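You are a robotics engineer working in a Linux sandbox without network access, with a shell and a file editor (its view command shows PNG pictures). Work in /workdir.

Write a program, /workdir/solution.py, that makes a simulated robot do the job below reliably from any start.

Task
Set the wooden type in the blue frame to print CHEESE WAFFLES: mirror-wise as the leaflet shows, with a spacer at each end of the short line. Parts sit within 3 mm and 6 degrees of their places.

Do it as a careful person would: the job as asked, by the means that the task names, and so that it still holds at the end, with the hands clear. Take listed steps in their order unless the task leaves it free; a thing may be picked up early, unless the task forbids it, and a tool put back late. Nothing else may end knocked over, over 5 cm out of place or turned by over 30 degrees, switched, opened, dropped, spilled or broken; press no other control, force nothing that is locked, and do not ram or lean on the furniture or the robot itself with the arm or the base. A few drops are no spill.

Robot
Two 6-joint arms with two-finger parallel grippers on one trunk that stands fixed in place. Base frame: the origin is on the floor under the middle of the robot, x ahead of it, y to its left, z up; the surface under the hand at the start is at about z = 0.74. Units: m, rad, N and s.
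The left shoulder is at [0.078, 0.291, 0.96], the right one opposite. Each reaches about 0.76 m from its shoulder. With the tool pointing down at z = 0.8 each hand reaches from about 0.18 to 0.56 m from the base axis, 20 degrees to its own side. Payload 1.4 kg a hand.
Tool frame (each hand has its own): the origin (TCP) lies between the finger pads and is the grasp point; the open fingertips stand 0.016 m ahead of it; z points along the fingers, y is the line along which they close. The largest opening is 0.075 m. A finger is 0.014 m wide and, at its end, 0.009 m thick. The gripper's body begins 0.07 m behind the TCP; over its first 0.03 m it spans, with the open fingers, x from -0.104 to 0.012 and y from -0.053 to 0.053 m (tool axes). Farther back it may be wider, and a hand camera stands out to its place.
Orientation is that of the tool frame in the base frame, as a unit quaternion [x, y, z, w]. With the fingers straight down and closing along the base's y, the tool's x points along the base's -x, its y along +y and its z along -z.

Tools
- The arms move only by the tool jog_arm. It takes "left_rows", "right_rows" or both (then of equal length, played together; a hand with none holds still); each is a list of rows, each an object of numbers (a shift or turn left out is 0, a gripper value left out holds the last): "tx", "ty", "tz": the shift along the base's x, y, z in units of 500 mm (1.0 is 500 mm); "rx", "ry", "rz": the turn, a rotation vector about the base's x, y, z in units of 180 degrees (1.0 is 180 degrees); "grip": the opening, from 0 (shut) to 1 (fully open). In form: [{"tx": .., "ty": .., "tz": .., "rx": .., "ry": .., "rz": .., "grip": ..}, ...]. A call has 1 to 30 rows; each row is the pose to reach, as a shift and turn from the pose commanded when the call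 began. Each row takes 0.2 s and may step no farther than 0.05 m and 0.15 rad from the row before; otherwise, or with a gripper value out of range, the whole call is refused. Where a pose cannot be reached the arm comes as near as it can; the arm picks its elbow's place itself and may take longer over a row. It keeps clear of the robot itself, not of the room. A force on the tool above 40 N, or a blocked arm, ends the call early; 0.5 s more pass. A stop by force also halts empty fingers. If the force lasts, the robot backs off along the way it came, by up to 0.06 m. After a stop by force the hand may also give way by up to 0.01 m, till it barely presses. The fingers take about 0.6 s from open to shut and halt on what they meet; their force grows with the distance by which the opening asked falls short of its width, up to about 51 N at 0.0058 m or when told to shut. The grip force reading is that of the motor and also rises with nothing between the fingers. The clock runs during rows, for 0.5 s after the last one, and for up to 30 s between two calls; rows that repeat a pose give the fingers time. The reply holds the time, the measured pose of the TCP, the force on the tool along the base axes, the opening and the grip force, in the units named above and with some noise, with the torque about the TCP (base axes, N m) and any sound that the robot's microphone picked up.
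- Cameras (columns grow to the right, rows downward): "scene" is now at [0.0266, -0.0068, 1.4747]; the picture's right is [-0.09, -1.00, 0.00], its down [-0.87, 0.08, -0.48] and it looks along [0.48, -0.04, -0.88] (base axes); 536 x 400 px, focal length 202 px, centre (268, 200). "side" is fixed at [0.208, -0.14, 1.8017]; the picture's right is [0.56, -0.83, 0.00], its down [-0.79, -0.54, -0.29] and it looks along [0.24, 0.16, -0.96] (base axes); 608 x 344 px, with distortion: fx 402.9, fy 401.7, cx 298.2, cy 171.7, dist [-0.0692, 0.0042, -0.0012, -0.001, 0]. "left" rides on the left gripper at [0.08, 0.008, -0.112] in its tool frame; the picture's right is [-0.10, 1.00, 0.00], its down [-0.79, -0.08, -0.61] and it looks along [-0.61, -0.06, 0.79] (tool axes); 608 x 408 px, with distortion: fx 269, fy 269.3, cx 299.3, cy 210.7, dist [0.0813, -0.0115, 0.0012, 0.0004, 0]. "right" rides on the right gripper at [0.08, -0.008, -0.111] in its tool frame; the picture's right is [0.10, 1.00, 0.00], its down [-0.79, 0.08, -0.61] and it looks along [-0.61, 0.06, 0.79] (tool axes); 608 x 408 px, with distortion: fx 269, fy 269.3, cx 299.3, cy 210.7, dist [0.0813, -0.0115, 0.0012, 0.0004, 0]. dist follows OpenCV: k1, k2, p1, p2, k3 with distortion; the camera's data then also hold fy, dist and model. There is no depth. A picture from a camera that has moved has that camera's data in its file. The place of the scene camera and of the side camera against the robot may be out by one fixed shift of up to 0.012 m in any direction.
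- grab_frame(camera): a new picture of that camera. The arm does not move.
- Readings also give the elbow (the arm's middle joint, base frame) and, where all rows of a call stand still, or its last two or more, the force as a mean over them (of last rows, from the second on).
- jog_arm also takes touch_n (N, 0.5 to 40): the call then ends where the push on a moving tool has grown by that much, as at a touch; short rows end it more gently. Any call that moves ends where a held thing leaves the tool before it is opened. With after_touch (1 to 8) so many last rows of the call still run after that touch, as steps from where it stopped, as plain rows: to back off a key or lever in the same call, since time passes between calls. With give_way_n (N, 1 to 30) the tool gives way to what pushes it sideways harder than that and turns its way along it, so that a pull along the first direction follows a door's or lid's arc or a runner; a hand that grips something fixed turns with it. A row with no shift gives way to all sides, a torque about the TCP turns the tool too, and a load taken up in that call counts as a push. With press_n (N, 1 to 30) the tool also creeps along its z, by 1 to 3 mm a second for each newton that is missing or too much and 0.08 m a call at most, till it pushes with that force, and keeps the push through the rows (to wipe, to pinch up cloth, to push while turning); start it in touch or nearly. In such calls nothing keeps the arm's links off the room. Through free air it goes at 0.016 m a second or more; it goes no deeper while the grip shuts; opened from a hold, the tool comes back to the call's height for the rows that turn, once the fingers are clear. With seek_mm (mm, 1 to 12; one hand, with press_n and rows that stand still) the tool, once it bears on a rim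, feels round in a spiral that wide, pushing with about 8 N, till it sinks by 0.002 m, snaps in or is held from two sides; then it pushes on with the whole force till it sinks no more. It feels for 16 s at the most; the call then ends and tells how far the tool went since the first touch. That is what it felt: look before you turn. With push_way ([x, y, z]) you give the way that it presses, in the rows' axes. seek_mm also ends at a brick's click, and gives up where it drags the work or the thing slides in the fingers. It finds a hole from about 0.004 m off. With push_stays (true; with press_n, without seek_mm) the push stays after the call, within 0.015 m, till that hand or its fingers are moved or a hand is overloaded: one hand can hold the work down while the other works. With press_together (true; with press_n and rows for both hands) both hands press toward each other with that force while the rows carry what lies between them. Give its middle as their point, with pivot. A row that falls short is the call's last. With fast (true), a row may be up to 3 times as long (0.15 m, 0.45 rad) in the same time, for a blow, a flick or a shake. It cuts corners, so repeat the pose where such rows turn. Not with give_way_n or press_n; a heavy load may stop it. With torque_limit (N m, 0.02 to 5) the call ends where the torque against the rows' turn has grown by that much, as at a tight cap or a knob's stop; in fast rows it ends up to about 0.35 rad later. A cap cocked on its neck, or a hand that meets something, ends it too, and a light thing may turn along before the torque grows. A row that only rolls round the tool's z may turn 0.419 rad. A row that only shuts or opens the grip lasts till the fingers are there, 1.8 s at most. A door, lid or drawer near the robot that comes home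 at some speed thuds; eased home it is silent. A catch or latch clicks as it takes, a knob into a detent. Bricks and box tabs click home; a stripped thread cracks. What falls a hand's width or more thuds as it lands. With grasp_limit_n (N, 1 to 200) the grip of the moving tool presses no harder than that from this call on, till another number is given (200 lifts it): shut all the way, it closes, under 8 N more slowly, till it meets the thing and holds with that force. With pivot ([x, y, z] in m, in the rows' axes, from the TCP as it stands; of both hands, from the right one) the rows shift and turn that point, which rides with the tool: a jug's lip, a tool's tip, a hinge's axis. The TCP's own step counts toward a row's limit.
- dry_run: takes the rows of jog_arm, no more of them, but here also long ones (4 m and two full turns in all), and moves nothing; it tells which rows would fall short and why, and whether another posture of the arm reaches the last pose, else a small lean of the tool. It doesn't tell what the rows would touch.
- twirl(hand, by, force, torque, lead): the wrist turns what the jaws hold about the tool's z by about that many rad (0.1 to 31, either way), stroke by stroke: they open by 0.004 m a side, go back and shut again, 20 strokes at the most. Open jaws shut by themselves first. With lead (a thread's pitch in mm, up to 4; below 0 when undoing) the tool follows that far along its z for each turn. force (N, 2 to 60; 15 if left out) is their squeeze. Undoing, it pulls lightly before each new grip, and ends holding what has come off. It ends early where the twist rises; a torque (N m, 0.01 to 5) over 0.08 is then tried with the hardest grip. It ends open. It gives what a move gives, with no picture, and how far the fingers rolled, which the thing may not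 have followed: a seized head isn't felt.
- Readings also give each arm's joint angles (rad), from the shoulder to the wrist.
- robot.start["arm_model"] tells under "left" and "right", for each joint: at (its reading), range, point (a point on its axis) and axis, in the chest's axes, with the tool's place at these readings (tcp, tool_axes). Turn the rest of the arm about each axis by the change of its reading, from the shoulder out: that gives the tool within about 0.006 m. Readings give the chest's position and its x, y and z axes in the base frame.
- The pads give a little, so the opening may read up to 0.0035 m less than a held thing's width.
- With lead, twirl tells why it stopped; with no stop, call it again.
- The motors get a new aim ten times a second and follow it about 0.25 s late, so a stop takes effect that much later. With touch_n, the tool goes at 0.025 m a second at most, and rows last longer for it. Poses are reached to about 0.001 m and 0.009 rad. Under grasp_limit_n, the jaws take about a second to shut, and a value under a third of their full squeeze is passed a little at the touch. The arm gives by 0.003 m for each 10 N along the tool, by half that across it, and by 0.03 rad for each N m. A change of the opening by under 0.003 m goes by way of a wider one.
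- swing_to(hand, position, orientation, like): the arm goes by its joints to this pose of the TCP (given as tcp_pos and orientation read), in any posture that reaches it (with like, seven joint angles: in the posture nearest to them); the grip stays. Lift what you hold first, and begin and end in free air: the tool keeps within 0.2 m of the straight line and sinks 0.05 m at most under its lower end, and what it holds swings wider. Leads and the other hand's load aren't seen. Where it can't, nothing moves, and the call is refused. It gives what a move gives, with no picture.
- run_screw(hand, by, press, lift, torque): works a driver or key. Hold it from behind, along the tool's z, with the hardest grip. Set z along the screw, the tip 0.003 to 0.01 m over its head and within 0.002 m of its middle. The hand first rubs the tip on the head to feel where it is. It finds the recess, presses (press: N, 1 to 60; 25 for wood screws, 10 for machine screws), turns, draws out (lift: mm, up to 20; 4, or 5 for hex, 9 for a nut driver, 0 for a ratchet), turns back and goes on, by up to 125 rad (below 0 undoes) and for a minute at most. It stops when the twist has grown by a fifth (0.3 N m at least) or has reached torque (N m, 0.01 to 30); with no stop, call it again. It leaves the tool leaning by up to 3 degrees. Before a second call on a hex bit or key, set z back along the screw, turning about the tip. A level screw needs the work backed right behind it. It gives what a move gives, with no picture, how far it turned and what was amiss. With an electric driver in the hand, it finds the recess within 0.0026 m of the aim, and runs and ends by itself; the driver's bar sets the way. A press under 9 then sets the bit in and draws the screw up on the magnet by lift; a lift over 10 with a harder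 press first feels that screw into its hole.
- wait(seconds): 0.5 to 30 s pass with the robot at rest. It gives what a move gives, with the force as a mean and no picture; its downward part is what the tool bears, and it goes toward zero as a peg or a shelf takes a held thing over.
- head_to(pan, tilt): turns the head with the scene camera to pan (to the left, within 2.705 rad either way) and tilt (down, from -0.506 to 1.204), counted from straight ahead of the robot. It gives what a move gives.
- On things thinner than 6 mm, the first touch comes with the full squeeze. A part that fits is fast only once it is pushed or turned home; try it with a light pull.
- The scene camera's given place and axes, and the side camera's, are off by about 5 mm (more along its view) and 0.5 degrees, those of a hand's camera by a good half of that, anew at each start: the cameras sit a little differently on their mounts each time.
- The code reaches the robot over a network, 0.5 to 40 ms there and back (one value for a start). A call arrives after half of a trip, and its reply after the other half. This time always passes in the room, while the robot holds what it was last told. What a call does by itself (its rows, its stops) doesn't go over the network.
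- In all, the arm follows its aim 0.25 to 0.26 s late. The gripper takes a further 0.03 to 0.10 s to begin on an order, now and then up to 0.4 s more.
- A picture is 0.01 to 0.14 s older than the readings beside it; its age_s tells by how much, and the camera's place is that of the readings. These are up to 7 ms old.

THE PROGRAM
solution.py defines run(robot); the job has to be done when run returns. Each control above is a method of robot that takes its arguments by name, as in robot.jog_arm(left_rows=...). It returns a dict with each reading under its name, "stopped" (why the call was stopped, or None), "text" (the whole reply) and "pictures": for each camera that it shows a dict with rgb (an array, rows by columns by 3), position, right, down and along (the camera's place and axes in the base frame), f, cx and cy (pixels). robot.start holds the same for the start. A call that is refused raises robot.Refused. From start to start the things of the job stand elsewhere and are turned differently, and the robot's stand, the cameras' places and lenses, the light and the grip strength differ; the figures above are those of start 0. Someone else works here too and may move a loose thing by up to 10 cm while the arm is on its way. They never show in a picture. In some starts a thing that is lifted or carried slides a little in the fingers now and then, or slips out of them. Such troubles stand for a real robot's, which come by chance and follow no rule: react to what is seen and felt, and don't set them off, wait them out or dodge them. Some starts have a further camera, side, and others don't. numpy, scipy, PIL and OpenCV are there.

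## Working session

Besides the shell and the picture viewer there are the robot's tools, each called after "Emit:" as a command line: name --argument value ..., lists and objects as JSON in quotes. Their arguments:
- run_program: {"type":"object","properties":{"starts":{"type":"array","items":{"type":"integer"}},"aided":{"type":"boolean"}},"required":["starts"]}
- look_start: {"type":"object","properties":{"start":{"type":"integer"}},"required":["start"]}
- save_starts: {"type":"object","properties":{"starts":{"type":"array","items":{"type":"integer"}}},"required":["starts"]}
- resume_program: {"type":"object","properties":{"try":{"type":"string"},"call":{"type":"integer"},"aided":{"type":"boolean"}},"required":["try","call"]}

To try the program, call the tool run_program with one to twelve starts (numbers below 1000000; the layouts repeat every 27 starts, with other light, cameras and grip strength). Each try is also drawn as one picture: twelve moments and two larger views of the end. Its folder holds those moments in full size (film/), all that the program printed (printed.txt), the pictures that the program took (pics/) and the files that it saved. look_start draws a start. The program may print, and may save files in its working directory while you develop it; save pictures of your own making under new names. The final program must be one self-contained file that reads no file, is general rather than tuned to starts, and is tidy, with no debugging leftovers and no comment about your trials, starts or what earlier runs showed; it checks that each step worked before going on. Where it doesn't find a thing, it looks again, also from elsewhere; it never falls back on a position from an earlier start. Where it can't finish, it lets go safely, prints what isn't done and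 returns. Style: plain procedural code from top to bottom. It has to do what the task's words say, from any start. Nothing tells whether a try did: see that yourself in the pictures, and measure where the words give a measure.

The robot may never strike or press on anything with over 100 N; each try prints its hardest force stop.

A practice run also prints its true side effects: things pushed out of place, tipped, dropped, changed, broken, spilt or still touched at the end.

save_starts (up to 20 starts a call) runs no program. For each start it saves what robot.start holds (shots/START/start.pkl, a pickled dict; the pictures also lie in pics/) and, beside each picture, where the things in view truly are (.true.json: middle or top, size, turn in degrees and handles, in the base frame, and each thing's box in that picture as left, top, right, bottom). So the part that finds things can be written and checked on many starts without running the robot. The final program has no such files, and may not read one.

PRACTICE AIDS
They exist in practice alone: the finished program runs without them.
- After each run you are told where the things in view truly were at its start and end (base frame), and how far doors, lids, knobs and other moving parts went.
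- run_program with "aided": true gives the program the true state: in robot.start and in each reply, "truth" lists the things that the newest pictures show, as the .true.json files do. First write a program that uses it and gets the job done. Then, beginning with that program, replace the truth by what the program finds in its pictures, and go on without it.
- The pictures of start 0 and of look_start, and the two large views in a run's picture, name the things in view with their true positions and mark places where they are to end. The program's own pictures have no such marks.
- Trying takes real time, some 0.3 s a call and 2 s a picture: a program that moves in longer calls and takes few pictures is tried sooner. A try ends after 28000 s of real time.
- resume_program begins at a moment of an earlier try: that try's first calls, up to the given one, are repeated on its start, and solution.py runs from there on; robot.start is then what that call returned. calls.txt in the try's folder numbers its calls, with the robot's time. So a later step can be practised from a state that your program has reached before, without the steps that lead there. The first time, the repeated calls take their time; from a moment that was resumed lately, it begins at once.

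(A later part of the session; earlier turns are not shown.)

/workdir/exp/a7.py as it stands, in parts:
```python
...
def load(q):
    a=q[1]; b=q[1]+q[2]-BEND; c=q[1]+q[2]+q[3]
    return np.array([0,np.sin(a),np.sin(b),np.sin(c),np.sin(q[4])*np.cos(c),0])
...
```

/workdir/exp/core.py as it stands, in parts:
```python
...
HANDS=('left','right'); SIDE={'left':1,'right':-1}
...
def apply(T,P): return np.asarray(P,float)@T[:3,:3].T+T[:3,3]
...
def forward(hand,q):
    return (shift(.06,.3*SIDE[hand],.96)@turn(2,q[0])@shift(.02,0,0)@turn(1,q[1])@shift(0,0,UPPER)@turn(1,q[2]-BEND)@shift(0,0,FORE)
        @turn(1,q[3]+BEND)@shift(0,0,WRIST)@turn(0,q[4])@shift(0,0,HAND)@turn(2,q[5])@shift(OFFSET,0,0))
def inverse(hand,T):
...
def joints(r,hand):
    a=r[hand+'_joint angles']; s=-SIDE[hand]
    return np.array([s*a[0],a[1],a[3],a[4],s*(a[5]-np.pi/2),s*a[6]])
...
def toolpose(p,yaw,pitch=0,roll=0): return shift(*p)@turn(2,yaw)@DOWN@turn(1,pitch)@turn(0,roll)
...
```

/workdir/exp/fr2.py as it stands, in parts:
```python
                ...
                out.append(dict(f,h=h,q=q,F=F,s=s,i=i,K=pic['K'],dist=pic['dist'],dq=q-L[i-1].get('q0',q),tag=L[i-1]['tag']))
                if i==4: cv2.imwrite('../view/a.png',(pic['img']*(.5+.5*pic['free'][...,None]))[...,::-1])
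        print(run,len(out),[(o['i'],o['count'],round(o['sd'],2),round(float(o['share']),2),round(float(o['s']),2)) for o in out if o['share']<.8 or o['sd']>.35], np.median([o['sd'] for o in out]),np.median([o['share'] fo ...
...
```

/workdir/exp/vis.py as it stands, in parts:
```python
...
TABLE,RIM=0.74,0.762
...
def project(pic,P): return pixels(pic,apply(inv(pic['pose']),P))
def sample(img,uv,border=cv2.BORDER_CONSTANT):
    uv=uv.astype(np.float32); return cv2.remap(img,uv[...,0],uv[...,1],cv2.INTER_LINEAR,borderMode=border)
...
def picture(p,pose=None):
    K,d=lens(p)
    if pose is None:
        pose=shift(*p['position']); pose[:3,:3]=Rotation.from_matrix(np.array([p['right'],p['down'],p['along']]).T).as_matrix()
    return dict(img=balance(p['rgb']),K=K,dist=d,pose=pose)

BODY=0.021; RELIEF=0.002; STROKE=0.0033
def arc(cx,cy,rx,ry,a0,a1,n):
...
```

View /workdir/view/a.png

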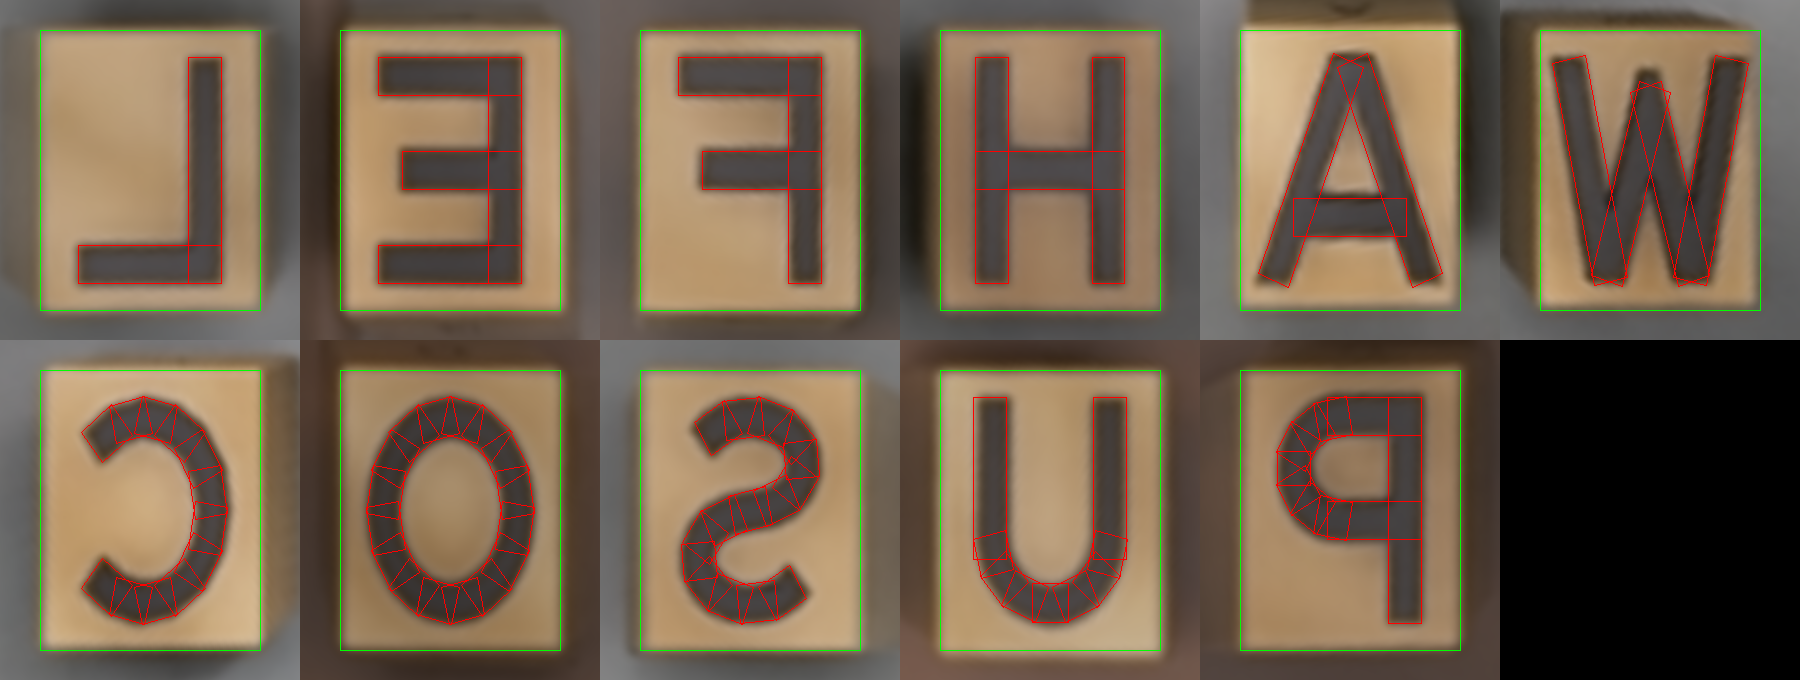

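```bash
cd /workdir/exp; sed -i 's/^BODY=0.021; RELIEF=0.002/BODY=0.022; RELIEF=0.0014/' vis.py; ls ../shots/0 ../shots/0/pics; cat > s1.py <<'E'
import json,glob,pickle
from core import *
np.set_printoptions(precision=3,suppress=True,linewidth=200)
T={}
for s in range(27):
    things={}
    for f in glob.glob(f'../shots/{s}/pics/*.true.json'):
        d=json.load(open(f)); d=d if isinstance(d,list) else d.get('things',d)
        for t in d: things[t['name'],tuple(t['centre'])]=t
    T[s]=list(things.values())
    ps=[t for t in T[s] if 'frame' not in t['name']]; fr=[t for t in T[s] if 'frame' in t['name']][0]
    r=sorted([(round(min(np.hypot(t['centre'][0]-.06,t['centre'][1]-.3*k) for k in(1,-1)),3),t['name'][7]) for t in ps])[::-1]
    print(s,len(ps),fr['centre'][:2],fr['yaw'],' '.join(f'{a:.3f}{b}' for a,b in r[:6]))
pickle.dump(T,open('truth.pkl','wb')); print(T[0][0])
E
python3 s1.py
```

```text
../shots/0:
pics
start.pkl

../shots/0/pics:
000_left.json
000_left.png
000_left.true.json
000_right.json
000_right.png
000_right.true.json
000_scene.json
000_scene.png
000_scene.true.json
000_side.json
000_side.png
000_side.true.json
0 15 [0.381, -0.034] 95.0 0.542e 0.533e 0.522a 0.517s 0.501l 0.490h
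1 15 [0.438, -0.107] -91.0 0.589l 0.578s 0.572c 0.570f 0.565e 0.554w
2 15 [0.329, -0.045] -92.0 0.489a 0.458h 0.458e 0.438e 0.409l 0.367e
3 15 [0.45, -0.114] -89.0 0.604e 0.590w 0.554f 0.547e 0.546l 0.535p
4 15 [0.425, -0.01] 12.0 0.607p 0.560f 0.506h 0.496e 0.460e 0.451e
5 15 [0.317, 0.001] -55.0 0.494c 0.491e 0.483e 0.468h 0.463s 0.456p
6 15 [0.373, 0.027] -126.0 0.547a 0.534s 0.508l 0.507f 0.506p 0.494w
7 15 [0.384, -0.079] -90.0 0.562e 0.543a 0.537l 0.499e 0.481p 0.481f
8 15 [0.338, 0.05] -90.0 0.509l 0.499e 0.475s 0.471f 0.466a 0.439e
9 15 [0.486, -0.06] -87.0 0.652c 0.635a 0.621p 0.578l 0.574h 0.523s
10 15 [0.447, -0.088] -97.0 0.699w 0.596a 0.569e 0.565c 0.563s 0.533f
11 15 [0.385, -0.118] -86.0 0.555p 0.531c 0.524a 0.479l 0.467s 0.461e
12 15 [0.505, 0.029] -102.0 0.633a 0.632e 0.608c 0.604e 0.581f 0.508p
13 15 [0.438, 0.039] -91.0 0.604h 0.585s 0.570p 0.551f 0.546l 0.540c
14 15 [0.432, -0.151] -92.0 0.617p 0.592w 0.535l 0.522e 0.521f 0.518s
15 15 [0.511, -0.112] -93.0 0.675s 0.641s 0.625e 0.567f 0.528h 0.494p
16 15 [0.322, -0.088] 30.0 0.506f 0.483w 0.479a 0.476p 0.456e 0.440s
17 15 [0.362, -0.188] 82.0 0.589e 0.517e 0.497a 0.481s 0.473s 0.470l
18 15 [0.338, 0.05] -90.0 0.487s 0.480w 0.473e 0.473c 0.459l 0.421e
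19 15 [0.436, -0.164] -89.0 0.610p 0.596e 0.575s 0.546e 0.515f 0.507e
20 15 [0.402, -0.005] 95.0 0.577e 0.537e 0.518f 0.505c 0.492s 0.488p
21 15 [0.399, -0.106] -91.0 0.553e 0.525c 0.515h 0.489e 0.487s 0.465s
22 15 [0.503, -0.127] -66.0 0.631a 0.622w 0.607p 0.598h 0.581l 0.481s
23 15 [0.388, -0.15] -90.0 0.573f 0.509w 0.474p 0.469e 0.462s 0.434s
24 15 [0.45, -0.137] -151.0 0.568s 0.557e 0.503p 0.476h 0.454e 0.442w
25 15 [0.338, -0.15] -90.0 0.534c 0.530f 0.526p 0.508e 0.483e 0.446a
26 15 [0.393, -0.01] -90.0 0.607p 0.582f 0.543e 0.540e 0.515f 0.514a
{'name': 'type frame', 'centre': [0.381, -0.034, 0.751], 'size': [0.188, 0.116, 0.022], 'yaw': 95.0, 'tilt': 0, 'foot_top_z': [0.74, 0.762], 'box': [82, 93, 250, 198]}
```

```bash
cd /workdir; cp solution.py exp/probe6.py; cat > solution.py <<'E'
import numpy as np, pickle, sys
sys.path.insert(0,'/workdir/exp')
from core import *
def run(robot):
    out={}
    for h in HANDS:
        T=toolpose([.2,.3*SIDE[h],1.12],0)
        r=robot.swing_to(hand=h,position=T[:3,3].tolist(),orientation=Rotation.from_matrix(T[:3,:3]).as_quat().tolist())
        print(h,r['stopped'],inverse(h,T).round(2),joints(r,h).round(2))
    robot.head_to(pan=0,tilt=.95)
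    out['scene']=robot.grab_frame(camera='scene')['pictures']['scene']
    pickle.dump(out,open('log.pkl','wb'))
E
python3 -c "
import sys; sys.path.insert(0,'exp')
from core import *
print(inverse('left',toolpose([.2,.3,1.12],0)),inverse('left',toolpose([.2,.3,1.08],0)),inverse('left',toolpose([.2,.3,1.12],0,-.3)))"
```

```text
[ 0.         -0.17344018  1.39689255  1.91814029  0.          0.        ] [ 0.         -0.25045562  1.63630506  1.75574321  0.          0.        ] [ 0.         -0.40455268  1.53102626  1.71511908  0.          0.        ]
```

```bash
cd /workdir; python3 -c "
import sys; sys.path.insert(0,'exp')
from core import *
np.set_printoptions(precision=2,suppress=True)
for q in [(0,-.7,1.7,1.3,0,0),(0,-.9,1.9,1.45,0,0),(0,-1.0,2.0,1.45,0,0),(0,-.8,1.9,1.45,0,0),(0,-1.1,2.1,1.45,0,0)]:
    T=forward('left',np.array(q)); print(q,T[:3,3],apply(T,[.08,0,-.112]),apply(T,[-.1,0,-.07]),apply(T,[-.044,0,-.24]))
"
sed -i 's/T=toolpose(\[.2,.3\*SIDE\[h\],1.12\],0)/T=forward(h,np.array([0,-1.,2.,1.45,0,0]))/' solution.py
```

```text
(0, -0.7, 1.7, 1.3, 0, 0) [0.23 0.3  1.15] [0.1  0.3  1.17] [0.25 0.3  1.27] [0.08 0.3  1.34]
(0, -0.9, 1.9, 1.45, 0, 0) [0.17 0.3  1.09] [0.03 0.3  1.13] [0.2  0.3  1.21] [0.05 0.3  1.31]
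(0, -1.0, 2.0, 1.45, 0, 0) [0.15 0.3  1.07] [0.02 0.3  1.11] [0.18 0.3  1.19] [0.03 0.3  1.29]
(0, -0.8, 1.9, 1.45, 0, 0) [0.18 0.3  1.08] [0.05 0.3  1.13] [0.22 0.3  1.2 ] [0.08 0.3  1.31]
(0, -1.1, 2.1, 1.45, 0, 0) [0.14 0.3  1.05] [0.   0.3  1.08] [0.17 0.3  1.17] [0.02 0.3  1.26]
```

Emit:
run_program --starts '[1,4,5,8,9,10,12,15,16,17,22,24]'

```text
start 1: the program ran to its end; ended at 4 s after 4 calls; force stops 0; side effects: none; picture: runs/007_start1/film.png
truly, at the start (base frame, m): type frame middle [0.438, -0.107, 0.751], turned -91.0 degrees; letter c block middle [0.601, -0.115, 0.752], turned 33.0 degrees; letter h block middle [0.557, -0.497, 0.752], turned -24.0 degrees; letter e block middle [0.327, 0.054, 0.752], turned 80.0 degrees; letter e block middle [0.473, -0.488, 0.752], turned 37.0 degrees; letter s block middle [0.445, -0.326, 0.757], turned -4.0 degrees; letter e block middle [0.547, 0.013, 0.752], turned -101.0 degrees; letter w block middle [0.607, 0.214, 0.752], turned -145.0 degrees; letter a block middle [0.468, 0.318, 0.752], turned 179.0 degrees; letter f block middle [0.345, -0.469, 0.752], turned 57.0 degrees; letter f block middle [0.597, 0.108, 0.752], turned 8.0 degrees; letter l block middle [0.649, -0.31, 0.752], turned -35.0 degrees; letter e block middle [0.547, -0.197, 0.752], turned 41.0 degrees; letter s block middle [0.623, -0.171, 0.752], turned 158.0 degrees; metal spacer middle [0.341, -0.194, 0.75], turned -153.0 degrees; metal spacer middle [0.417, 0.081, 0.755], turned 174.0 degrees
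truly, at the end (base frame, m): type frame middle [0.438, -0.107, 0.751], turned -91.0 degrees; letter c block middle [0.601, -0.115, 0.752], turned 33.0 degrees; letter h block middle [0.557, -0.497, 0.752], turned -24.0 degrees; letter e block middle [0.327, 0.054, 0.752], turned 80.0 degrees; letter e block middle [0.473, -0.488, 0.752], turned 37.0 degrees; letter s block middle [0.445, -0.326, 0.757], turned -4.0 degrees; letter e block middle [0.547, 0.013, 0.752], turned -101.0 degrees; letter w block middle [0.607, 0.214, 0.752], turned -145.0 degrees; letter a block middle [0.468, 0.318, 0.752], turned 179.0 degrees; letter f block middle [0.345, -0.469, 0.752], turned 57.0 degrees; letter f block middle [0.597, 0.108, 0.752], turned 8.0 degrees; letter l block middle [0.649, -0.31, 0.752], turned -35.0 degrees; letter e block middle [0.547, -0.197, 0.752], turned 41.0 degrees; letter s block middle [0.623, -0.171, 0.752], turned 158.0 degrees; metal spacer middle [0.341, -0.194, 0.75], turned -153.0 degrees; metal spacer middle [0.417, 0.081, 0.755], turned 174.0 degrees
left None [ 0.   -1.    2.    1.45  0.    0.  ] [ 0.04 -1.    1.98  1.44  0.04  0.05]
right None [ 0.   -1.    2.    1.45  0.    0.  ] [ 0.   -0.99  1.98  1.45  0.02  0.03]

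start 4: the program ran to its end; ended at 4 s after 4 calls; force stops 0; side effects: none; picture: runs/007_start4/film.png
truly, at the start (base frame, m): type frame middle [0.425, -0.01, 0.751], turned 12.0 degrees; letter c block middle [0.383, -0.353, 0.752], turned 87.0 degrees; letter h block middle [0.533, -0.121, 0.752], turned 90.0 degrees; letter e block middle [0.516, 0.357, 0.752], turned 19.0 degrees; letter e block middle [0.378, -0.203, 0.757], turned 98.0 degrees; letter s block middle [0.387, -0.256, 0.757], turned 42.0 degrees; letter e block middle [0.515, 0.102, 0.752], turned -60.0 degrees; letter w block middle [0.349, 0.214, 0.757], turned 165.0 degrees; letter a block middle [0.406, 0.225, 0.757], turned 86.0 degrees; letter f block middle [0.62, -0.31, 0.752], turned 164.0 degrees; letter f block middle [0.319, 0.378, 0.752], turned -179.0 degrees; letter l block middle [0.342, -0.427, 0.752], turned 142.0 degrees; letter e block middle [0.464, 0.099, 0.752], turned 53.0 degrees; letter s block middle [0.463, -0.23, 0.757], turned 22.0 degrees; metal spacer middle [0.283, -0.01, 0.75], turned -169.0 degrees; metal spacer middle [0.666, 0.327, 0.75], turned -95.0 degrees
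truly, at the end (base frame, m): type frame middle [0.425, -0.01, 0.751], turned 12.0 degrees; letter c block middle [0.383, -0.353, 0.752], turned 87.0 degrees; letter h block middle [0.533, -0.121, 0.752], turned 90.0 degrees; letter e block middle [0.516, 0.357, 0.752], turned 19.0 degrees; letter e block middle [0.378, -0.203, 0.757], turned 98.0 degrees; letter s block middle [0.387, -0.256, 0.757], turned 42.0 degrees; letter e block middle [0.515, 0.102, 0.752], turned -60.0 degrees; letter w block middle [0.349, 0.214, 0.757], turned 165.0 degrees; letter a block middle [0.406, 0.225, 0.757], turned 86.0 degrees; letter f block middle [0.62, -0.31, 0.752], turned 164.0 degrees; letter f block middle [0.319, 0.378, 0.752], turned -179.0 degrees; letter l block middle [0.342, -0.427, 0.752], turned 142.0 degrees; letter e block middle [0.464, 0.099, 0.752], turned 53.0 degrees; letter s block middle [0.463, -0.23, 0.757], turned 22.0 degrees; metal spacer middle [0.283, -0.01, 0.75], turned -169.0 degrees; metal spacer middle [0.666, 0.327, 0.75], turned -95.0 degrees
left None [ 0.   -1.    2.    1.45  0.    0.  ] [ 0.03 -0.99  1.98  1.44  0.03  0.  ]
right None [ 0.   -1.    2.    1.45  0.    0.  ] [-0.02 -1.    1.98  1.45 -0.01  0.01]

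start 5: the program ran to its end; ended at 4 s after 4 calls; force stops 0; side effects: none; picture: runs/007_start5/film.png
truly, at the start (base frame, m): type frame middle [0.317, 0.001, 0.751], turned -55.0 degrees; letter c block middle [0.497, -0.07, 0.752], turned 66.0 degrees; letter h block middle [0.505, -0.156, 0.752], turned 1.0 degrees; letter e block middle [0.494, 0.088, 0.752], turned -8.0 degrees; letter e block middle [0.217, -0.256, 0.752], turned -97.0 degrees; letter s block middle [0.314, -0.261, 0.757], turned -168.0 degrees; letter e block middle [0.469, 0.029, 0.752], turned -174.0 degrees; letter w block middle [0.212, 0.205, 0.752], turned 10.0 degrees; letter a block middle [0.477, 0.216, 0.752], turned 85.0 degrees; letter f block middle [0.401, -0.262, 0.757], turned -142.0 degrees; letter f block middle [0.356, 0.389, 0.752], turned -66.0 degrees; letter l block middle [0.353, -0.175, 0.757], turned -68.0 degrees; letter e block middle [0.248, 0.364, 0.752], turned 157.0 degrees; letter s block middle [0.523, -0.289, 0.752], turned -152.0 degrees; metal spacer middle [0.279, -0.19, 0.755], turned 35.0 degrees; metal spacer middle [0.512, 0.361, 0.75], turned 129.0 degrees
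truly, at the end (base frame, m): type frame middle [0.317, 0.001, 0.751], turned -55.0 degrees; letter c block middle [0.497, -0.07, 0.752], turned 66.0 degrees; letter h block middle [0.505, -0.156, 0.752], turned 1.0 degrees; letter e block middle [0.494, 0.088, 0.752], turned -8.0 degrees; letter e block middle [0.217, -0.256, 0.752], turned -97.0 degrees; letter s block middle [0.314, -0.261, 0.757], turned -168.0 degrees; letter e block middle [0.469, 0.029, 0.752], turned -174.0 degrees; letter w block middle [0.212, 0.205, 0.752], turned 10.0 degrees; letter a block middle [0.477, 0.216, 0.752], turned 85.0 degrees; letter f block middle [0.401, -0.262, 0.757], turned -142.0 degrees; letter f block middle [0.356, 0.389, 0.752], turned -66.0 degrees; letter l block middle [0.353, -0.175, 0.757], turned -68.0 degrees; letter e block middle [0.248, 0.364, 0.752], turned 157.0 degrees; letter s block middle [0.523, -0.289, 0.752], turned -152.0 degrees; metal spacer middle [0.279, -0.19, 0.755], turned 35.0 degrees; metal spacer middle [0.512, 0.361, 0.75], turned 129.0 degrees
left None [ 0.   -1.    2.    1.45  0.    0.  ] [-0.   -0.99  1.98  1.44 -0.   -0.02]
right None [ 0.   -1.    2.    1.45  0.    0.  ] [ 0.02 -1.    1.98  1.44 -0.01  0.04]

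start 8: the program ran to its end; ended at 4 s after 4 calls; force stops 0; side effects: none; picture: runs/007_start8/film.png
truly, at the start (base frame, m): type frame middle [0.338, 0.05, 0.751], turned -90.0 degrees; letter c block middle [0.332, -0.343, 0.752], turned -171.0 degrees; letter h block middle [0.313, -0.17, 0.757], turned 120.0 degrees; letter e block middle [0.473, 0.33, 0.752], turned 56.0 degrees; letter e block middle [0.469, -0.014, 0.752], turned 102.0 degrees; letter s block middle [0.393, -0.356, 0.752], turned -157.0 degrees; letter e block middle [0.479, 0.418, 0.752], turned -174.0 degrees; letter w block middle [0.245, 0.161, 0.752], turned -132.0 degrees; letter a block middle [0.519, 0.218, 0.752], turned -144.0 degrees; letter f block middle [0.229, -0.071, 0.752], turned -171.0 degrees; letter f block middle [0.475, 0.078, 0.752], turned -61.0 degrees; letter l block middle [0.564, -0.228, 0.752], turned 114.0 degrees; letter e block middle [0.468, 0.139, 0.752], turned -26.0 degrees; letter s block middle [0.482, -0.081, 0.752], turned 96.0 degrees; metal spacer middle [0.313, -0.125, 0.755], turned -121.0 degrees; metal spacer middle [0.414, 0.336, 0.755], turned -22.0 degrees
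truly, at the end (base frame, m): type frame middle [0.338, 0.05, 0.751], turned -90.0 degrees; letter c block middle [0.332, -0.343, 0.752], turned -171.0 degrees; letter h block middle [0.313, -0.17, 0.757], turned 120.0 degrees; letter e block middle [0.473, 0.33, 0.752], turned 56.0 degrees; letter e block middle [0.469, -0.014, 0.752], turned 102.0 degrees; letter s block middle [0.393, -0.356, 0.752], turned -157.0 degrees; letter e block middle [0.479, 0.418, 0.752], turned -174.0 degrees; letter w block middle [0.245, 0.161, 0.752], turned -132.0 degrees; letter a block middle [0.519, 0.218, 0.752], turned -144.0 degrees; letter f block middle [0.229, -0.071, 0.752], turned -171.0 degrees; letter f block middle [0.475, 0.078, 0.752], turned -61.0 degrees; letter l block middle [0.564, -0.228, 0.752], turned 114.0 degrees; letter e block middle [0.468, 0.139, 0.752], turned -26.0 degrees; letter s block middle [0.482, -0.081, 0.752], turned 96.0 degrees; metal spacer middle [0.313, -0.125, 0.755], turned -121.0 degrees; metal spacer middle [0.414, 0.336, 0.755], turned -22.0 degrees
left None [ 0.   -1.    2.    1.45  0.    0.  ] [ 0.   -1.    1.98  1.44 -0.    0.02]
right None [ 0.   -1.    2.    1.45  0.    0.  ] [ 0.04 -1.    1.99  1.44  0.02  0.01]

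start 9: the program ran to its end; ended at 4 s after 4 calls; force stops 0; side effects: none; picture: runs/007_start9/film.png
truly, at the start (base frame, m): type frame middle [0.486, -0.06, 0.751], turned -87.0 degrees; letter c block middle [0.642, -0.007, 0.752], turned -135.0 degrees; letter h block middle [0.612, -0.457, 0.752], turned -178.0 degrees; letter e block middle [0.395, -0.059, 0.752], turned 179.0 degrees; letter e block middle [0.39, -0.161, 0.752], turned -32.0 degrees; letter s block middle [0.57, -0.416, 0.752], turned 79.0 degrees; letter e block middle [0.455, 0.34, 0.752], turned 133.0 degrees; letter w block middle [0.385, 0.021, 0.752], turned 117.0 degrees; letter a block middle [0.666, 0.111, 0.752], turned -6.0 degrees; letter f block middle [0.51, -0.226, 0.757], turned -35.0 degrees; letter f block middle [0.564, 0.324, 0.752], turned -129.0 degrees; letter l block middle [0.608, -0.116, 0.752], turned -10.0 degrees; letter e block middle [0.381, 0.209, 0.752], turned -178.0 degrees; letter s block middle [0.517, -0.282, 0.757], turned -21.0 degrees; metal spacer middle [0.449, -0.273, 0.755], turned -156.0 degrees; metal spacer middle [0.675, 0.217, 0.75], turned -82.0 degrees
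truly, at the end (base frame, m): type frame middle [0.486, -0.06, 0.751], turned -87.0 degrees; letter c block middle [0.642, -0.007, 0.752], turned -135.0 degrees; letter h block middle [0.612, -0.457, 0.752], turned -178.0 degrees; letter e block middle [0.395, -0.059, 0.752], turned 179.0 degrees; letter e block middle [0.39, -0.161, 0.752], turned -32.0 degrees; letter s block middle [0.57, -0.416, 0.752], turned 79.0 degrees; letter e block middle [0.455, 0.34, 0.752], turned 133.0 degrees; letter w block middle [0.385, 0.021, 0.752], turned 117.0 degrees; letter a block middle [0.666, 0.111, 0.752], turned -6.0 degrees; letter f block middle [0.51, -0.226, 0.757], turned -35.0 degrees; letter f block middle [0.564, 0.324, 0.752], turned -129.0 degrees; letter l block middle [0.608, -0.116, 0.752], turned -10.0 degrees; letter e block middle [0.381, 0.209, 0.752], turned -178.0 degrees; letter s block middle [0.517, -0.282, 0.757], turned -21.0 degrees; metal spacer middle [0.449, -0.273, 0.755], turned -156.0 degrees; metal spacer middle [0.675, 0.217, 0.75], turned -82.0 degrees
left None [ 0.   -1.    2.    1.45  0.    0.  ] [-0.05 -0.99  1.98  1.44 -0.03 -0.05]
right None [ 0.   -1.    2.    1.45  0.    0.  ] [-0.02 -1.    1.99  1.44 -0.    0.02]

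start 10: the program ran to its end; ended at 4 s after 4 calls; force stops 0; side effects: none; picture: runs/007_start10/film.png
truly, at the start (base frame, m): type frame middle [0.447, -0.088, 0.751], turned -97.0 degrees; letter c block middle [0.591, -0.493, 0.752], turned 120.0 degrees; letter h block middle [0.359, -0.466, 0.752], turned 157.0 degrees; letter e block middle [0.549, -0.181, 0.752], turned -177.0 degrees; letter e block middle [0.559, -0.027, 0.752], turned 170.0 degrees; letter s block middle [0.445, -0.372, 0.757], turned 143.0 degrees; letter e block middle [0.407, 0.274, 0.752], turned 160.0 degrees; letter w block middle [0.702, 0.024, 0.752], turned 118.0 degrees; letter a block middle [0.621, 0.098, 0.752], turned -68.0 degrees; letter f block middle [0.591, -0.25, 0.752], turned -30.0 degrees; letter f block middle [0.34, 0.011, 0.752], turned 149.0 degrees; letter l block middle [0.434, -0.285, 0.757], turned 134.0 degrees; letter e block middle [0.416, 0.147, 0.757], turned -163.0 degrees; letter s block middle [0.586, -0.1, 0.752], turned 114.0 degrees; metal spacer middle [0.331, -0.153, 0.75], turned 77.0 degrees; metal spacer middle [0.469, 0.133, 0.755], turned -5.0 degrees
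truly, at the end (base frame, m): type frame middle [0.447, -0.088, 0.751], turned -97.0 degrees; letter c block middle [0.591, -0.493, 0.752], turned 120.0 degrees; letter h block middle [0.359, -0.466, 0.752], turned 157.0 degrees; letter e block middle [0.549, -0.181, 0.752], turned -177.0 degrees; letter e block middle [0.559, -0.027, 0.752], turned 170.0 degrees; letter s block middle [0.445, -0.372, 0.757], turned 143.0 degrees; letter e block middle [0.407, 0.274, 0.752], turned 160.0 degrees; letter w block middle [0.702, 0.024, 0.752], turned 118.0 degrees; letter a block middle [0.621, 0.098, 0.752], turned -68.0 degrees; letter f block middle [0.591, -0.25, 0.752], turned -30.0 degrees; letter f block middle [0.34, 0.011, 0.752], turned 149.0 degrees; letter l block middle [0.434, -0.285, 0.757], turned 134.0 degrees; letter e block middle [0.416, 0.147, 0.757], turned -163.0 degrees; letter s block middle [0.586, -0.1, 0.752], turned 114.0 degrees; metal spacer middle [0.331, -0.153, 0.75], turned 77.0 degrees; metal spacer middle [0.469, 0.133, 0.755], turned -5.0 degrees
left None [ 0.   -1.    2.    1.45  0.    0.  ] [ 0.02 -1.    1.98  1.44 -0.   -0.01]
right None [ 0.   -1.    2.    1.45  0.    0.  ] [-0.02 -1.    1.98  1.45 -0.03  0.  ]

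start 12: the program ran to its end; ended at 4 s after 4 calls; force stops 0; side effects: none; picture: runs/007_start12/film.png
truly, at the start (base frame, m): type frame middle [0.505, 0.029, 0.751], turned -102.0 degrees; letter c block middle [0.666, -0.355, 0.752], turned -58.0 degrees; letter h block middle [0.503, -0.2, 0.757], turned -158.0 degrees; letter e block middle [0.369, 0.236, 0.752], turned -26.0 degrees; letter e block middle [0.618, -0.004, 0.752], turned 164.0 degrees; letter s block middle [0.533, -0.279, 0.757], turned 164.0 degrees; letter e block middle [0.438, 0.234, 0.757], turned -69.0 degrees; letter w block middle [0.383, -0.001, 0.752], turned 99.0 degrees; letter a block middle [0.647, 0.064, 0.752], turned -143.0 degrees; letter f block middle [0.634, -0.213, 0.752], turned -149.0 degrees; letter f block middle [0.382, 0.097, 0.752], turned 5.0 degrees; letter l block middle [0.501, -0.404, 0.752], turned -74.0 degrees; letter e block middle [0.618, -0.069, 0.752], turned 127.0 degrees; letter s block middle [0.526, -0.113, 0.752], turned 89.0 degrees; metal spacer middle [0.445, -0.213, 0.755], turned -127.0 degrees; metal spacer middle [0.562, 0.223, 0.755], turned 22.0 degrees
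truly, at the end (base frame, m): type frame middle [0.505, 0.029, 0.751], turned -102.0 degrees; letter c block middle [0.666, -0.355, 0.752], turned -58.0 degrees; letter h block middle [0.503, -0.2, 0.757], turned -158.0 degrees; letter e block middle [0.369, 0.236, 0.752], turned -26.0 degrees; letter e block middle [0.618, -0.004, 0.752], turned 164.0 degrees; letter s block middle [0.533, -0.279, 0.757], turned 164.0 degrees; letter e block middle [0.438, 0.234, 0.757], turned -69.0 degrees; letter w block middle [0.383, -0.001, 0.752], turned 99.0 degrees; letter a block middle [0.647, 0.064, 0.752], turned -143.0 degrees; letter f block middle [0.634, -0.213, 0.752], turned -149.0 degrees; letter f block middle [0.382, 0.097, 0.752], turned 5.0 degrees; letter l block middle [0.501, -0.404, 0.752], turned -74.0 degrees; letter e block middle [0.618, -0.069, 0.752], turned 127.0 degrees; letter s block middle [0.526, -0.113, 0.752], turned 89.0 degrees; metal spacer middle [0.445, -0.213, 0.755], turned -127.0 degrees; metal spacer middle [0.562, 0.223, 0.755], turned 22.0 degrees
left None [ 0.   -1.    2.    1.45  0.    0.  ] [-0.02 -0.99  1.98  1.45 -0.03 -0.04]
right None [ 0.   -1.    2.    1.45  0.    0.  ] [ 0.01 -1.    1.98  1.44 -0.   -0.03]

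start 15: the program ran to its end; ended at 4 s after 4 calls; force stops 0; side effects: none; picture: runs/007_start15/film.png
truly, at the start (base frame, m): type frame middle [0.511, -0.112, 0.751], turned -93.0 degrees; letter c block middle [0.48, -0.244, 0.752], turned 20.0 degrees; letter h block middle [0.586, -0.255, 0.752], turned -39.0 degrees; letter e block middle [0.451, 0.137, 0.757], turned -177.0 degrees; letter e block middle [0.461, -0.317, 0.757], turned 32.0 degrees; letter s block middle [0.662, -0.081, 0.752], turned -45.0 degrees; letter e block middle [0.669, -0.16, 0.752], turned 169.0 degrees; letter w block middle [0.491, 0.083, 0.757], turned -66.0 degrees; letter a block middle [0.436, 0.053, 0.757], turned 4.0 degrees; letter f block middle [0.609, -0.158, 0.752], turned -93.0 degrees; letter f block middle [0.376, -0.044, 0.752], turned -154.0 degrees; letter l block middle [0.45, -0.39, 0.757], turned 114.0 degrees; letter e block middle [0.45, 0.228, 0.752], turned 61.0 degrees; letter s block middle [0.709, -0.484, 0.752], turned 176.0 degrees; metal spacer middle [0.403, -0.243, 0.75], turned -107.0 degrees; metal spacer middle [0.55, 0.24, 0.75], turned -83.0 degrees
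truly, at the end (base frame, m): type frame middle [0.511, -0.112, 0.751], turned -93.0 degrees; letter c block middle [0.48, -0.244, 0.752], turned 20.0 degrees; letter h block middle [0.586, -0.255, 0.752], turned -39.0 degrees; letter e block middle [0.451, 0.137, 0.757], turned -177.0 degrees; letter e block middle [0.461, -0.317, 0.757], turned 32.0 degrees; letter s block middle [0.662, -0.081, 0.752], turned -45.0 degrees; letter e block middle [0.669, -0.16, 0.752], turned 169.0 degrees; letter w block middle [0.491, 0.083, 0.757], turned -66.0 degrees; letter a block middle [0.436, 0.053, 0.757], turned 4.0 degrees; letter f block middle [0.609, -0.158, 0.752], turned -93.0 degrees; letter f block middle [0.376, -0.044, 0.752], turned -154.0 degrees; letter l block middle [0.45, -0.39, 0.757], turned 114.0 degrees; letter e block middle [0.45, 0.228, 0.752], turned 61.0 degrees; letter s block middle [0.709, -0.484, 0.752], turned 176.0 degrees; metal spacer middle [0.403, -0.243, 0.75], turned -107.0 degrees; metal spacer middle [0.55, 0.24, 0.75], turned -83.0 degrees
left None [ 0.   -1.    2.    1.45  0.    0.  ] [-0.02 -0.99  1.98  1.44  0.   -0.03]
right None [ 0.   -1.    2.    1.45  0.    0.  ] [-0.03 -1.    1.98  1.46 -0.03 -0.05]

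start 16: the program ran to its end; ended at 4 s after 4 calls; force stops 0; side effects: none; picture: runs/007_start16/film.png
truly, at the start (base frame, m): type frame middle [0.322, -0.088, 0.751], turned 30.0 degrees; letter c block middle [0.288, -0.224, 0.752], turned 93.0 degrees; letter h block middle [0.367, -0.285, 0.757], turned -7.0 degrees; letter e block middle [0.311, 0.139, 0.757], turned -130.0 degrees; letter e block middle [0.223, -0.405, 0.752], turned -44.0 degrees; letter s block middle [0.492, -0.214, 0.752], turned 172.0 degrees; letter e block middle [0.331, 0.303, 0.752], turned -45.0 degrees; letter w block middle [0.533, 0.204, 0.752], turned -115.0 degrees; letter a block middle [0.464, -0.042, 0.752], turned 95.0 degrees; letter f block middle [0.413, -0.475, 0.752], turned 154.0 degrees; letter f block middle [0.509, 0.067, 0.752], turned 176.0 degrees; letter l block middle [0.298, -0.496, 0.752], turned -98.0 degrees; letter e block middle [0.486, -0.138, 0.752], turned 14.0 degrees; letter s block middle [0.321, -0.384, 0.757], turned 112.0 degrees; metal spacer middle [0.224, -0.309, 0.75], turned -73.0 degrees; metal spacer middle [0.508, 0.138, 0.75], turned 125.0 degrees
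truly, at the end (base frame, m): type frame middle [0.322, -0.088, 0.751], turned 30.0 degrees; letter c block middle [0.288, -0.224, 0.752], turned 93.0 degrees; letter h block middle [0.367, -0.285, 0.757], turned -7.0 degrees; letter e block middle [0.311, 0.139, 0.757], turned -130.0 degrees; letter e block middle [0.223, -0.405, 0.752], turned -44.0 degrees; letter s block middle [0.492, -0.214, 0.752], turned 172.0 degrees; letter e block middle [0.331, 0.303, 0.752], turned -45.0 degrees; letter w block middle [0.533, 0.204, 0.752], turned -115.0 degrees; letter a block middle [0.464, -0.042, 0.752], turned 95.0 degrees; letter f block middle [0.413, -0.475, 0.752], turned 154.0 degrees; letter f block middle [0.509, 0.067, 0.752], turned 176.0 degrees; letter l block middle [0.298, -0.496, 0.752], turned -98.0 degrees; letter e block middle [0.486, -0.138, 0.752], turned 14.0 degrees; letter s block middle [0.321, -0.384, 0.757], turned 112.0 degrees; metal spacer middle [0.224, -0.309, 0.75], turned -73.0 degrees; metal spacer middle [0.508, 0.138, 0.75], turned 125.0 degrees
left None [ 0.   -1.    2.    1.45  0.    0.  ] [-0.04 -1.    1.98  1.45 -0.03 -0.05]
right None [ 0.   -1.    2.    1.45  0.    0.  ] [-0.02 -0.99  1.98  1.44 -0.02  0.  ]

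start 17: the program ran to its end; ended at 5 s after 4 calls; force stops 0; side effects: none; picture: runs/007_start17/film.png
truly, at the start (base frame, m): type frame middle [0.362, -0.188, 0.751], turned 82.0 degrees; letter c block middle [0.377, -0.379, 0.757], turned 82.0 degrees; letter h block middle [0.513, -0.236, 0.752], turned -117.0 degrees; letter e block middle [0.242, -0.175, 0.752], turned 140.0 degrees; letter e block middle [0.262, -0.533, 0.752], turned 131.0 degrees; letter s block middle [0.504, -0.116, 0.752], turned 167.0 degrees; letter e block middle [0.627, 0.14, 0.752], turned 3.0 degrees; letter w block middle [0.302, 0.034, 0.757], turned -120.0 degrees; letter a block middle [0.535, 0.153, 0.752], turned -140.0 degrees; letter f block middle [0.305, -0.36, 0.757], turned 84.0 degrees; letter f block middle [0.383, 0.095, 0.757], turned -129.0 degrees; letter l block middle [0.495, -0.477, 0.752], turned 114.0 degrees; letter e block middle [0.491, -0.015, 0.752], turned 130.0 degrees; letter s block middle [0.53, -0.355, 0.752], turned 68.0 degrees; metal spacer middle [0.262, -0.245, 0.75], turned -27.0 degrees; metal spacer middle [0.317, 0.256, 0.75], turned 41.0 degrees
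truly, at the end (base frame, m): type frame middle [0.362, -0.188, 0.751], turned 82.0 degrees; letter c block middle [0.377, -0.379, 0.757], turned 82.0 degrees; letter h block middle [0.513, -0.236, 0.752], turned -117.0 degrees; letter e block middle [0.242, -0.175, 0.752], turned 140.0 degrees; letter e block middle [0.262, -0.533, 0.752], turned 131.0 degrees; letter s block middle [0.504, -0.116, 0.752], turned 167.0 degrees; letter e block middle [0.627, 0.14, 0.752], turned 3.0 degrees; letter w block middle [0.302, 0.034, 0.757], turned -120.0 degrees; letter a block middle [0.535, 0.153, 0.752], turned -140.0 degrees; letter f block middle [0.305, -0.36, 0.757], turned 84.0 degrees; letter f block middle [0.383, 0.095, 0.757], turned -129.0 degrees; letter l block middle [0.495, -0.477, 0.752], turned 114.0 degrees; letter e block middle [0.491, -0.015, 0.752], turned 130.0 degrees; letter s block middle [0.53, -0.355, 0.752], turned 68.0 degrees; metal spacer middle [0.262, -0.245, 0.75], turned -27.0 degrees; metal spacer middle [0.317, 0.256, 0.75], turned 41.0 degrees
left None [ 0.   -1.    2.    1.45  0.    0.  ] [ 0.04 -1.    1.98  1.45  0.04 -0.  ]
right None [ 0.   -1.    2.    1.45  0.    0.  ] [ 0.01 -0.99  1.98  1.44  0.01  0.03]

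start 22: the program ran to its end; ended at 4 s after 4 calls; force stops 0; side effects: none; picture: runs/007_start22/film.png
truly, at the start (base frame, m): type frame middle [0.503, -0.127, 0.751], turned -66.0 degrees; letter c block middle [0.485, -0.487, 0.752], turned -174.0 degrees; letter h block middle [0.658, -0.317, 0.752], turned -159.0 degrees; letter e block middle [0.37, -0.016, 0.752], turned -114.0 degrees; letter e block middle [0.424, -0.511, 0.752], turned -120.0 degrees; letter s block middle [0.537, -0.365, 0.757], turned -20.0 degrees; letter e block middle [0.533, 0.288, 0.752], turned -126.0 degrees; letter w block middle [0.655, -0.118, 0.752], turned -43.0 degrees; letter a block middle [0.627, -0.024, 0.752], turned 82.0 degrees; letter f block middle [0.371, -0.308, 0.752], turned -38.0 degrees; letter f block middle [0.499, 0.339, 0.752], turned 137.0 degrees; letter l block middle [0.63, -0.186, 0.752], turned 20.0 degrees; letter e block middle [0.363, 0.162, 0.752], turned 157.0 degrees; letter s block middle [0.45, -0.392, 0.757], turned 81.0 degrees; metal spacer middle [0.495, -0.312, 0.755], turned 61.0 degrees; metal spacer middle [0.665, 0.25, 0.75], turned 3.0 degrees
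truly, at the end (base frame, m): type frame middle [0.503, -0.127, 0.751], turned -66.0 degrees; letter c block middle [0.485, -0.487, 0.752], turned -174.0 degrees; letter h block middle [0.658, -0.317, 0.752], turned -159.0 degrees; letter e block middle [0.37, -0.016, 0.752], turned -114.0 degrees; letter e block middle [0.424, -0.511, 0.752], turned -120.0 degrees; letter s block middle [0.537, -0.365, 0.757], turned -20.0 degrees; letter e block middle [0.533, 0.288, 0.752], turned -126.0 degrees; letter w block middle [0.655, -0.118, 0.752], turned -43.0 degrees; letter a block middle [0.627, -0.024, 0.752], turned 82.0 degrees; letter f block middle [0.371, -0.308, 0.752], turned -38.0 degrees; letter f block middle [0.499, 0.339, 0.752], turned 137.0 degrees; letter l block middle [0.63, -0.186, 0.752], turned 20.0 degrees; letter e block middle [0.363, 0.162, 0.752], turned 157.0 degrees; letter s block middle [0.45, -0.392, 0.757], turned 81.0 degrees; metal spacer middle [0.495, -0.312, 0.755], turned 61.0 degrees; metal spacer middle [0.665, 0.25, 0.75], turned 3.0 degrees
left None [ 0.   -1.    2.    1.45  0.    0.  ] [-0.02 -1.    1.98  1.44 -0.01 -0.03]
right None [ 0.   -1.    2.    1.45  0.    0.  ] [-0.01 -1.    1.98  1.44 -0.   -0.04]

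start 24: the program ran to its end; ended at 4 s after 4 calls; force stops 0; side effects: none; picture: runs/007_start24/film.png
truly, at the start (base frame, m): type frame middle [0.45, -0.137, 0.751], turned -151.0 degrees; letter c block middle [0.361, -0.518, 0.752], turned -170.0 degrees; letter h block middle [0.529, -0.383, 0.757], turned -167.0 degrees; letter e block middle [0.319, 0.007, 0.752], turned 23.0 degrees; letter e block middle [0.488, -0.451, 0.757], turned 160.0 degrees; letter s block middle [0.623, -0.372, 0.752], turned 130.0 degrees; letter e block middle [0.381, 0.261, 0.752], turned -32.0 degrees; letter w block middle [0.418, 0.04, 0.757], turned -7.0 degrees; letter a block middle [0.481, 0.229, 0.752], turned 101.0 degrees; letter f block middle [0.416, -0.504, 0.752], turned 109.0 degrees; letter f block middle [0.435, 0.246, 0.752], turned -2.0 degrees; letter l block middle [0.463, -0.366, 0.757], turned 120.0 degrees; letter e block middle [0.614, 0.238, 0.752], turned -79.0 degrees; letter s block middle [0.408, -0.389, 0.757], turned -96.0 degrees; metal spacer middle [0.442, -0.44, 0.755], turned -29.0 degrees; metal spacer middle [0.505, 0.065, 0.755], turned 97.0 degrees
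truly, at the end (base frame, m): type frame middle [0.45, -0.137, 0.751], turned -151.0 degrees; letter c block middle [0.361, -0.518, 0.752], turned -170.0 degrees; letter h block middle [0.529, -0.383, 0.757], turned -167.0 degrees; letter e block middle [0.319, 0.007, 0.752], turned 23.0 degrees; letter e block middle [0.488, -0.451, 0.757], turned 160.0 degrees; letter s block middle [0.623, -0.372, 0.752], turned 130.0 degrees; letter e block middle [0.381, 0.261, 0.752], turned -32.0 degrees; letter w block middle [0.418, 0.04, 0.757], turned -7.0 degrees; letter a block middle [0.481, 0.229, 0.752], turned 101.0 degrees; letter f block middle [0.416, -0.504, 0.752], turned 109.0 degrees; letter f block middle [0.435, 0.246, 0.752], turned -2.0 degrees; letter l block middle [0.463, -0.366, 0.757], turned 120.0 degrees; letter e block middle [0.614, 0.238, 0.752], turned -79.0 degrees; letter s block middle [0.408, -0.389, 0.757], turned -96.0 degrees; metal spacer middle [0.442, -0.44, 0.755], turned -29.0 degrees; metal spacer middle [0.505, 0.065, 0.755], turned 97.0 degrees
left None [ 0.   -1.    2.    1.45  0.    0.  ] [ 0.01 -1.    1.98  1.44 -0.01 -0.02]
right None [ 0.   -1.    2.    1.45  0.    0.  ] [-0.03 -0.99  1.98  1.44 -0.02  0.  ]
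```

```bash
cd /workdir/exp; cat > s2.py <<'E'
import pickle,glob
from fr2 import *
TR=pickle.load(open('truth.pkl','rb')); tiles=[]
for s in [1,4,5,8,9,10,12,15,16,17,22,24]:
    p=pickle.load(open(f'../runs/007_start{s}/log.pkl','rb'))['scene']; pic=picture(p); fr=[t for t in TR[s] if 'frame' in t['name']][0]['centre']
    Y,X=np.meshgrid(np.arange(.75,-.75,-.0025)+fr[1],np.arange(.5,-.25,-.0025)+fr[0])
    im=sample(pic['img'],project(pic,np.stack([X,Y,0*X+TABLE],-1))).clip(0,255).astype(np.uint8)
    cv2.line(im,(300+220,0),(520,300),(255,0,0)); cv2.line(im,(0,104),(600,104),(255,0,0)); cv2.putText(im,str(s),(5,20),0,.7,(255,255,0),2); tiles.append(im[:300,:600])
cv2.imwrite('../view/a.png',np.vstack([np.hstack(tiles[i:i+3]) for i in range(0,12,3)])[...,::-1])
E
python3 s2.py
```

```text
(no output)
```

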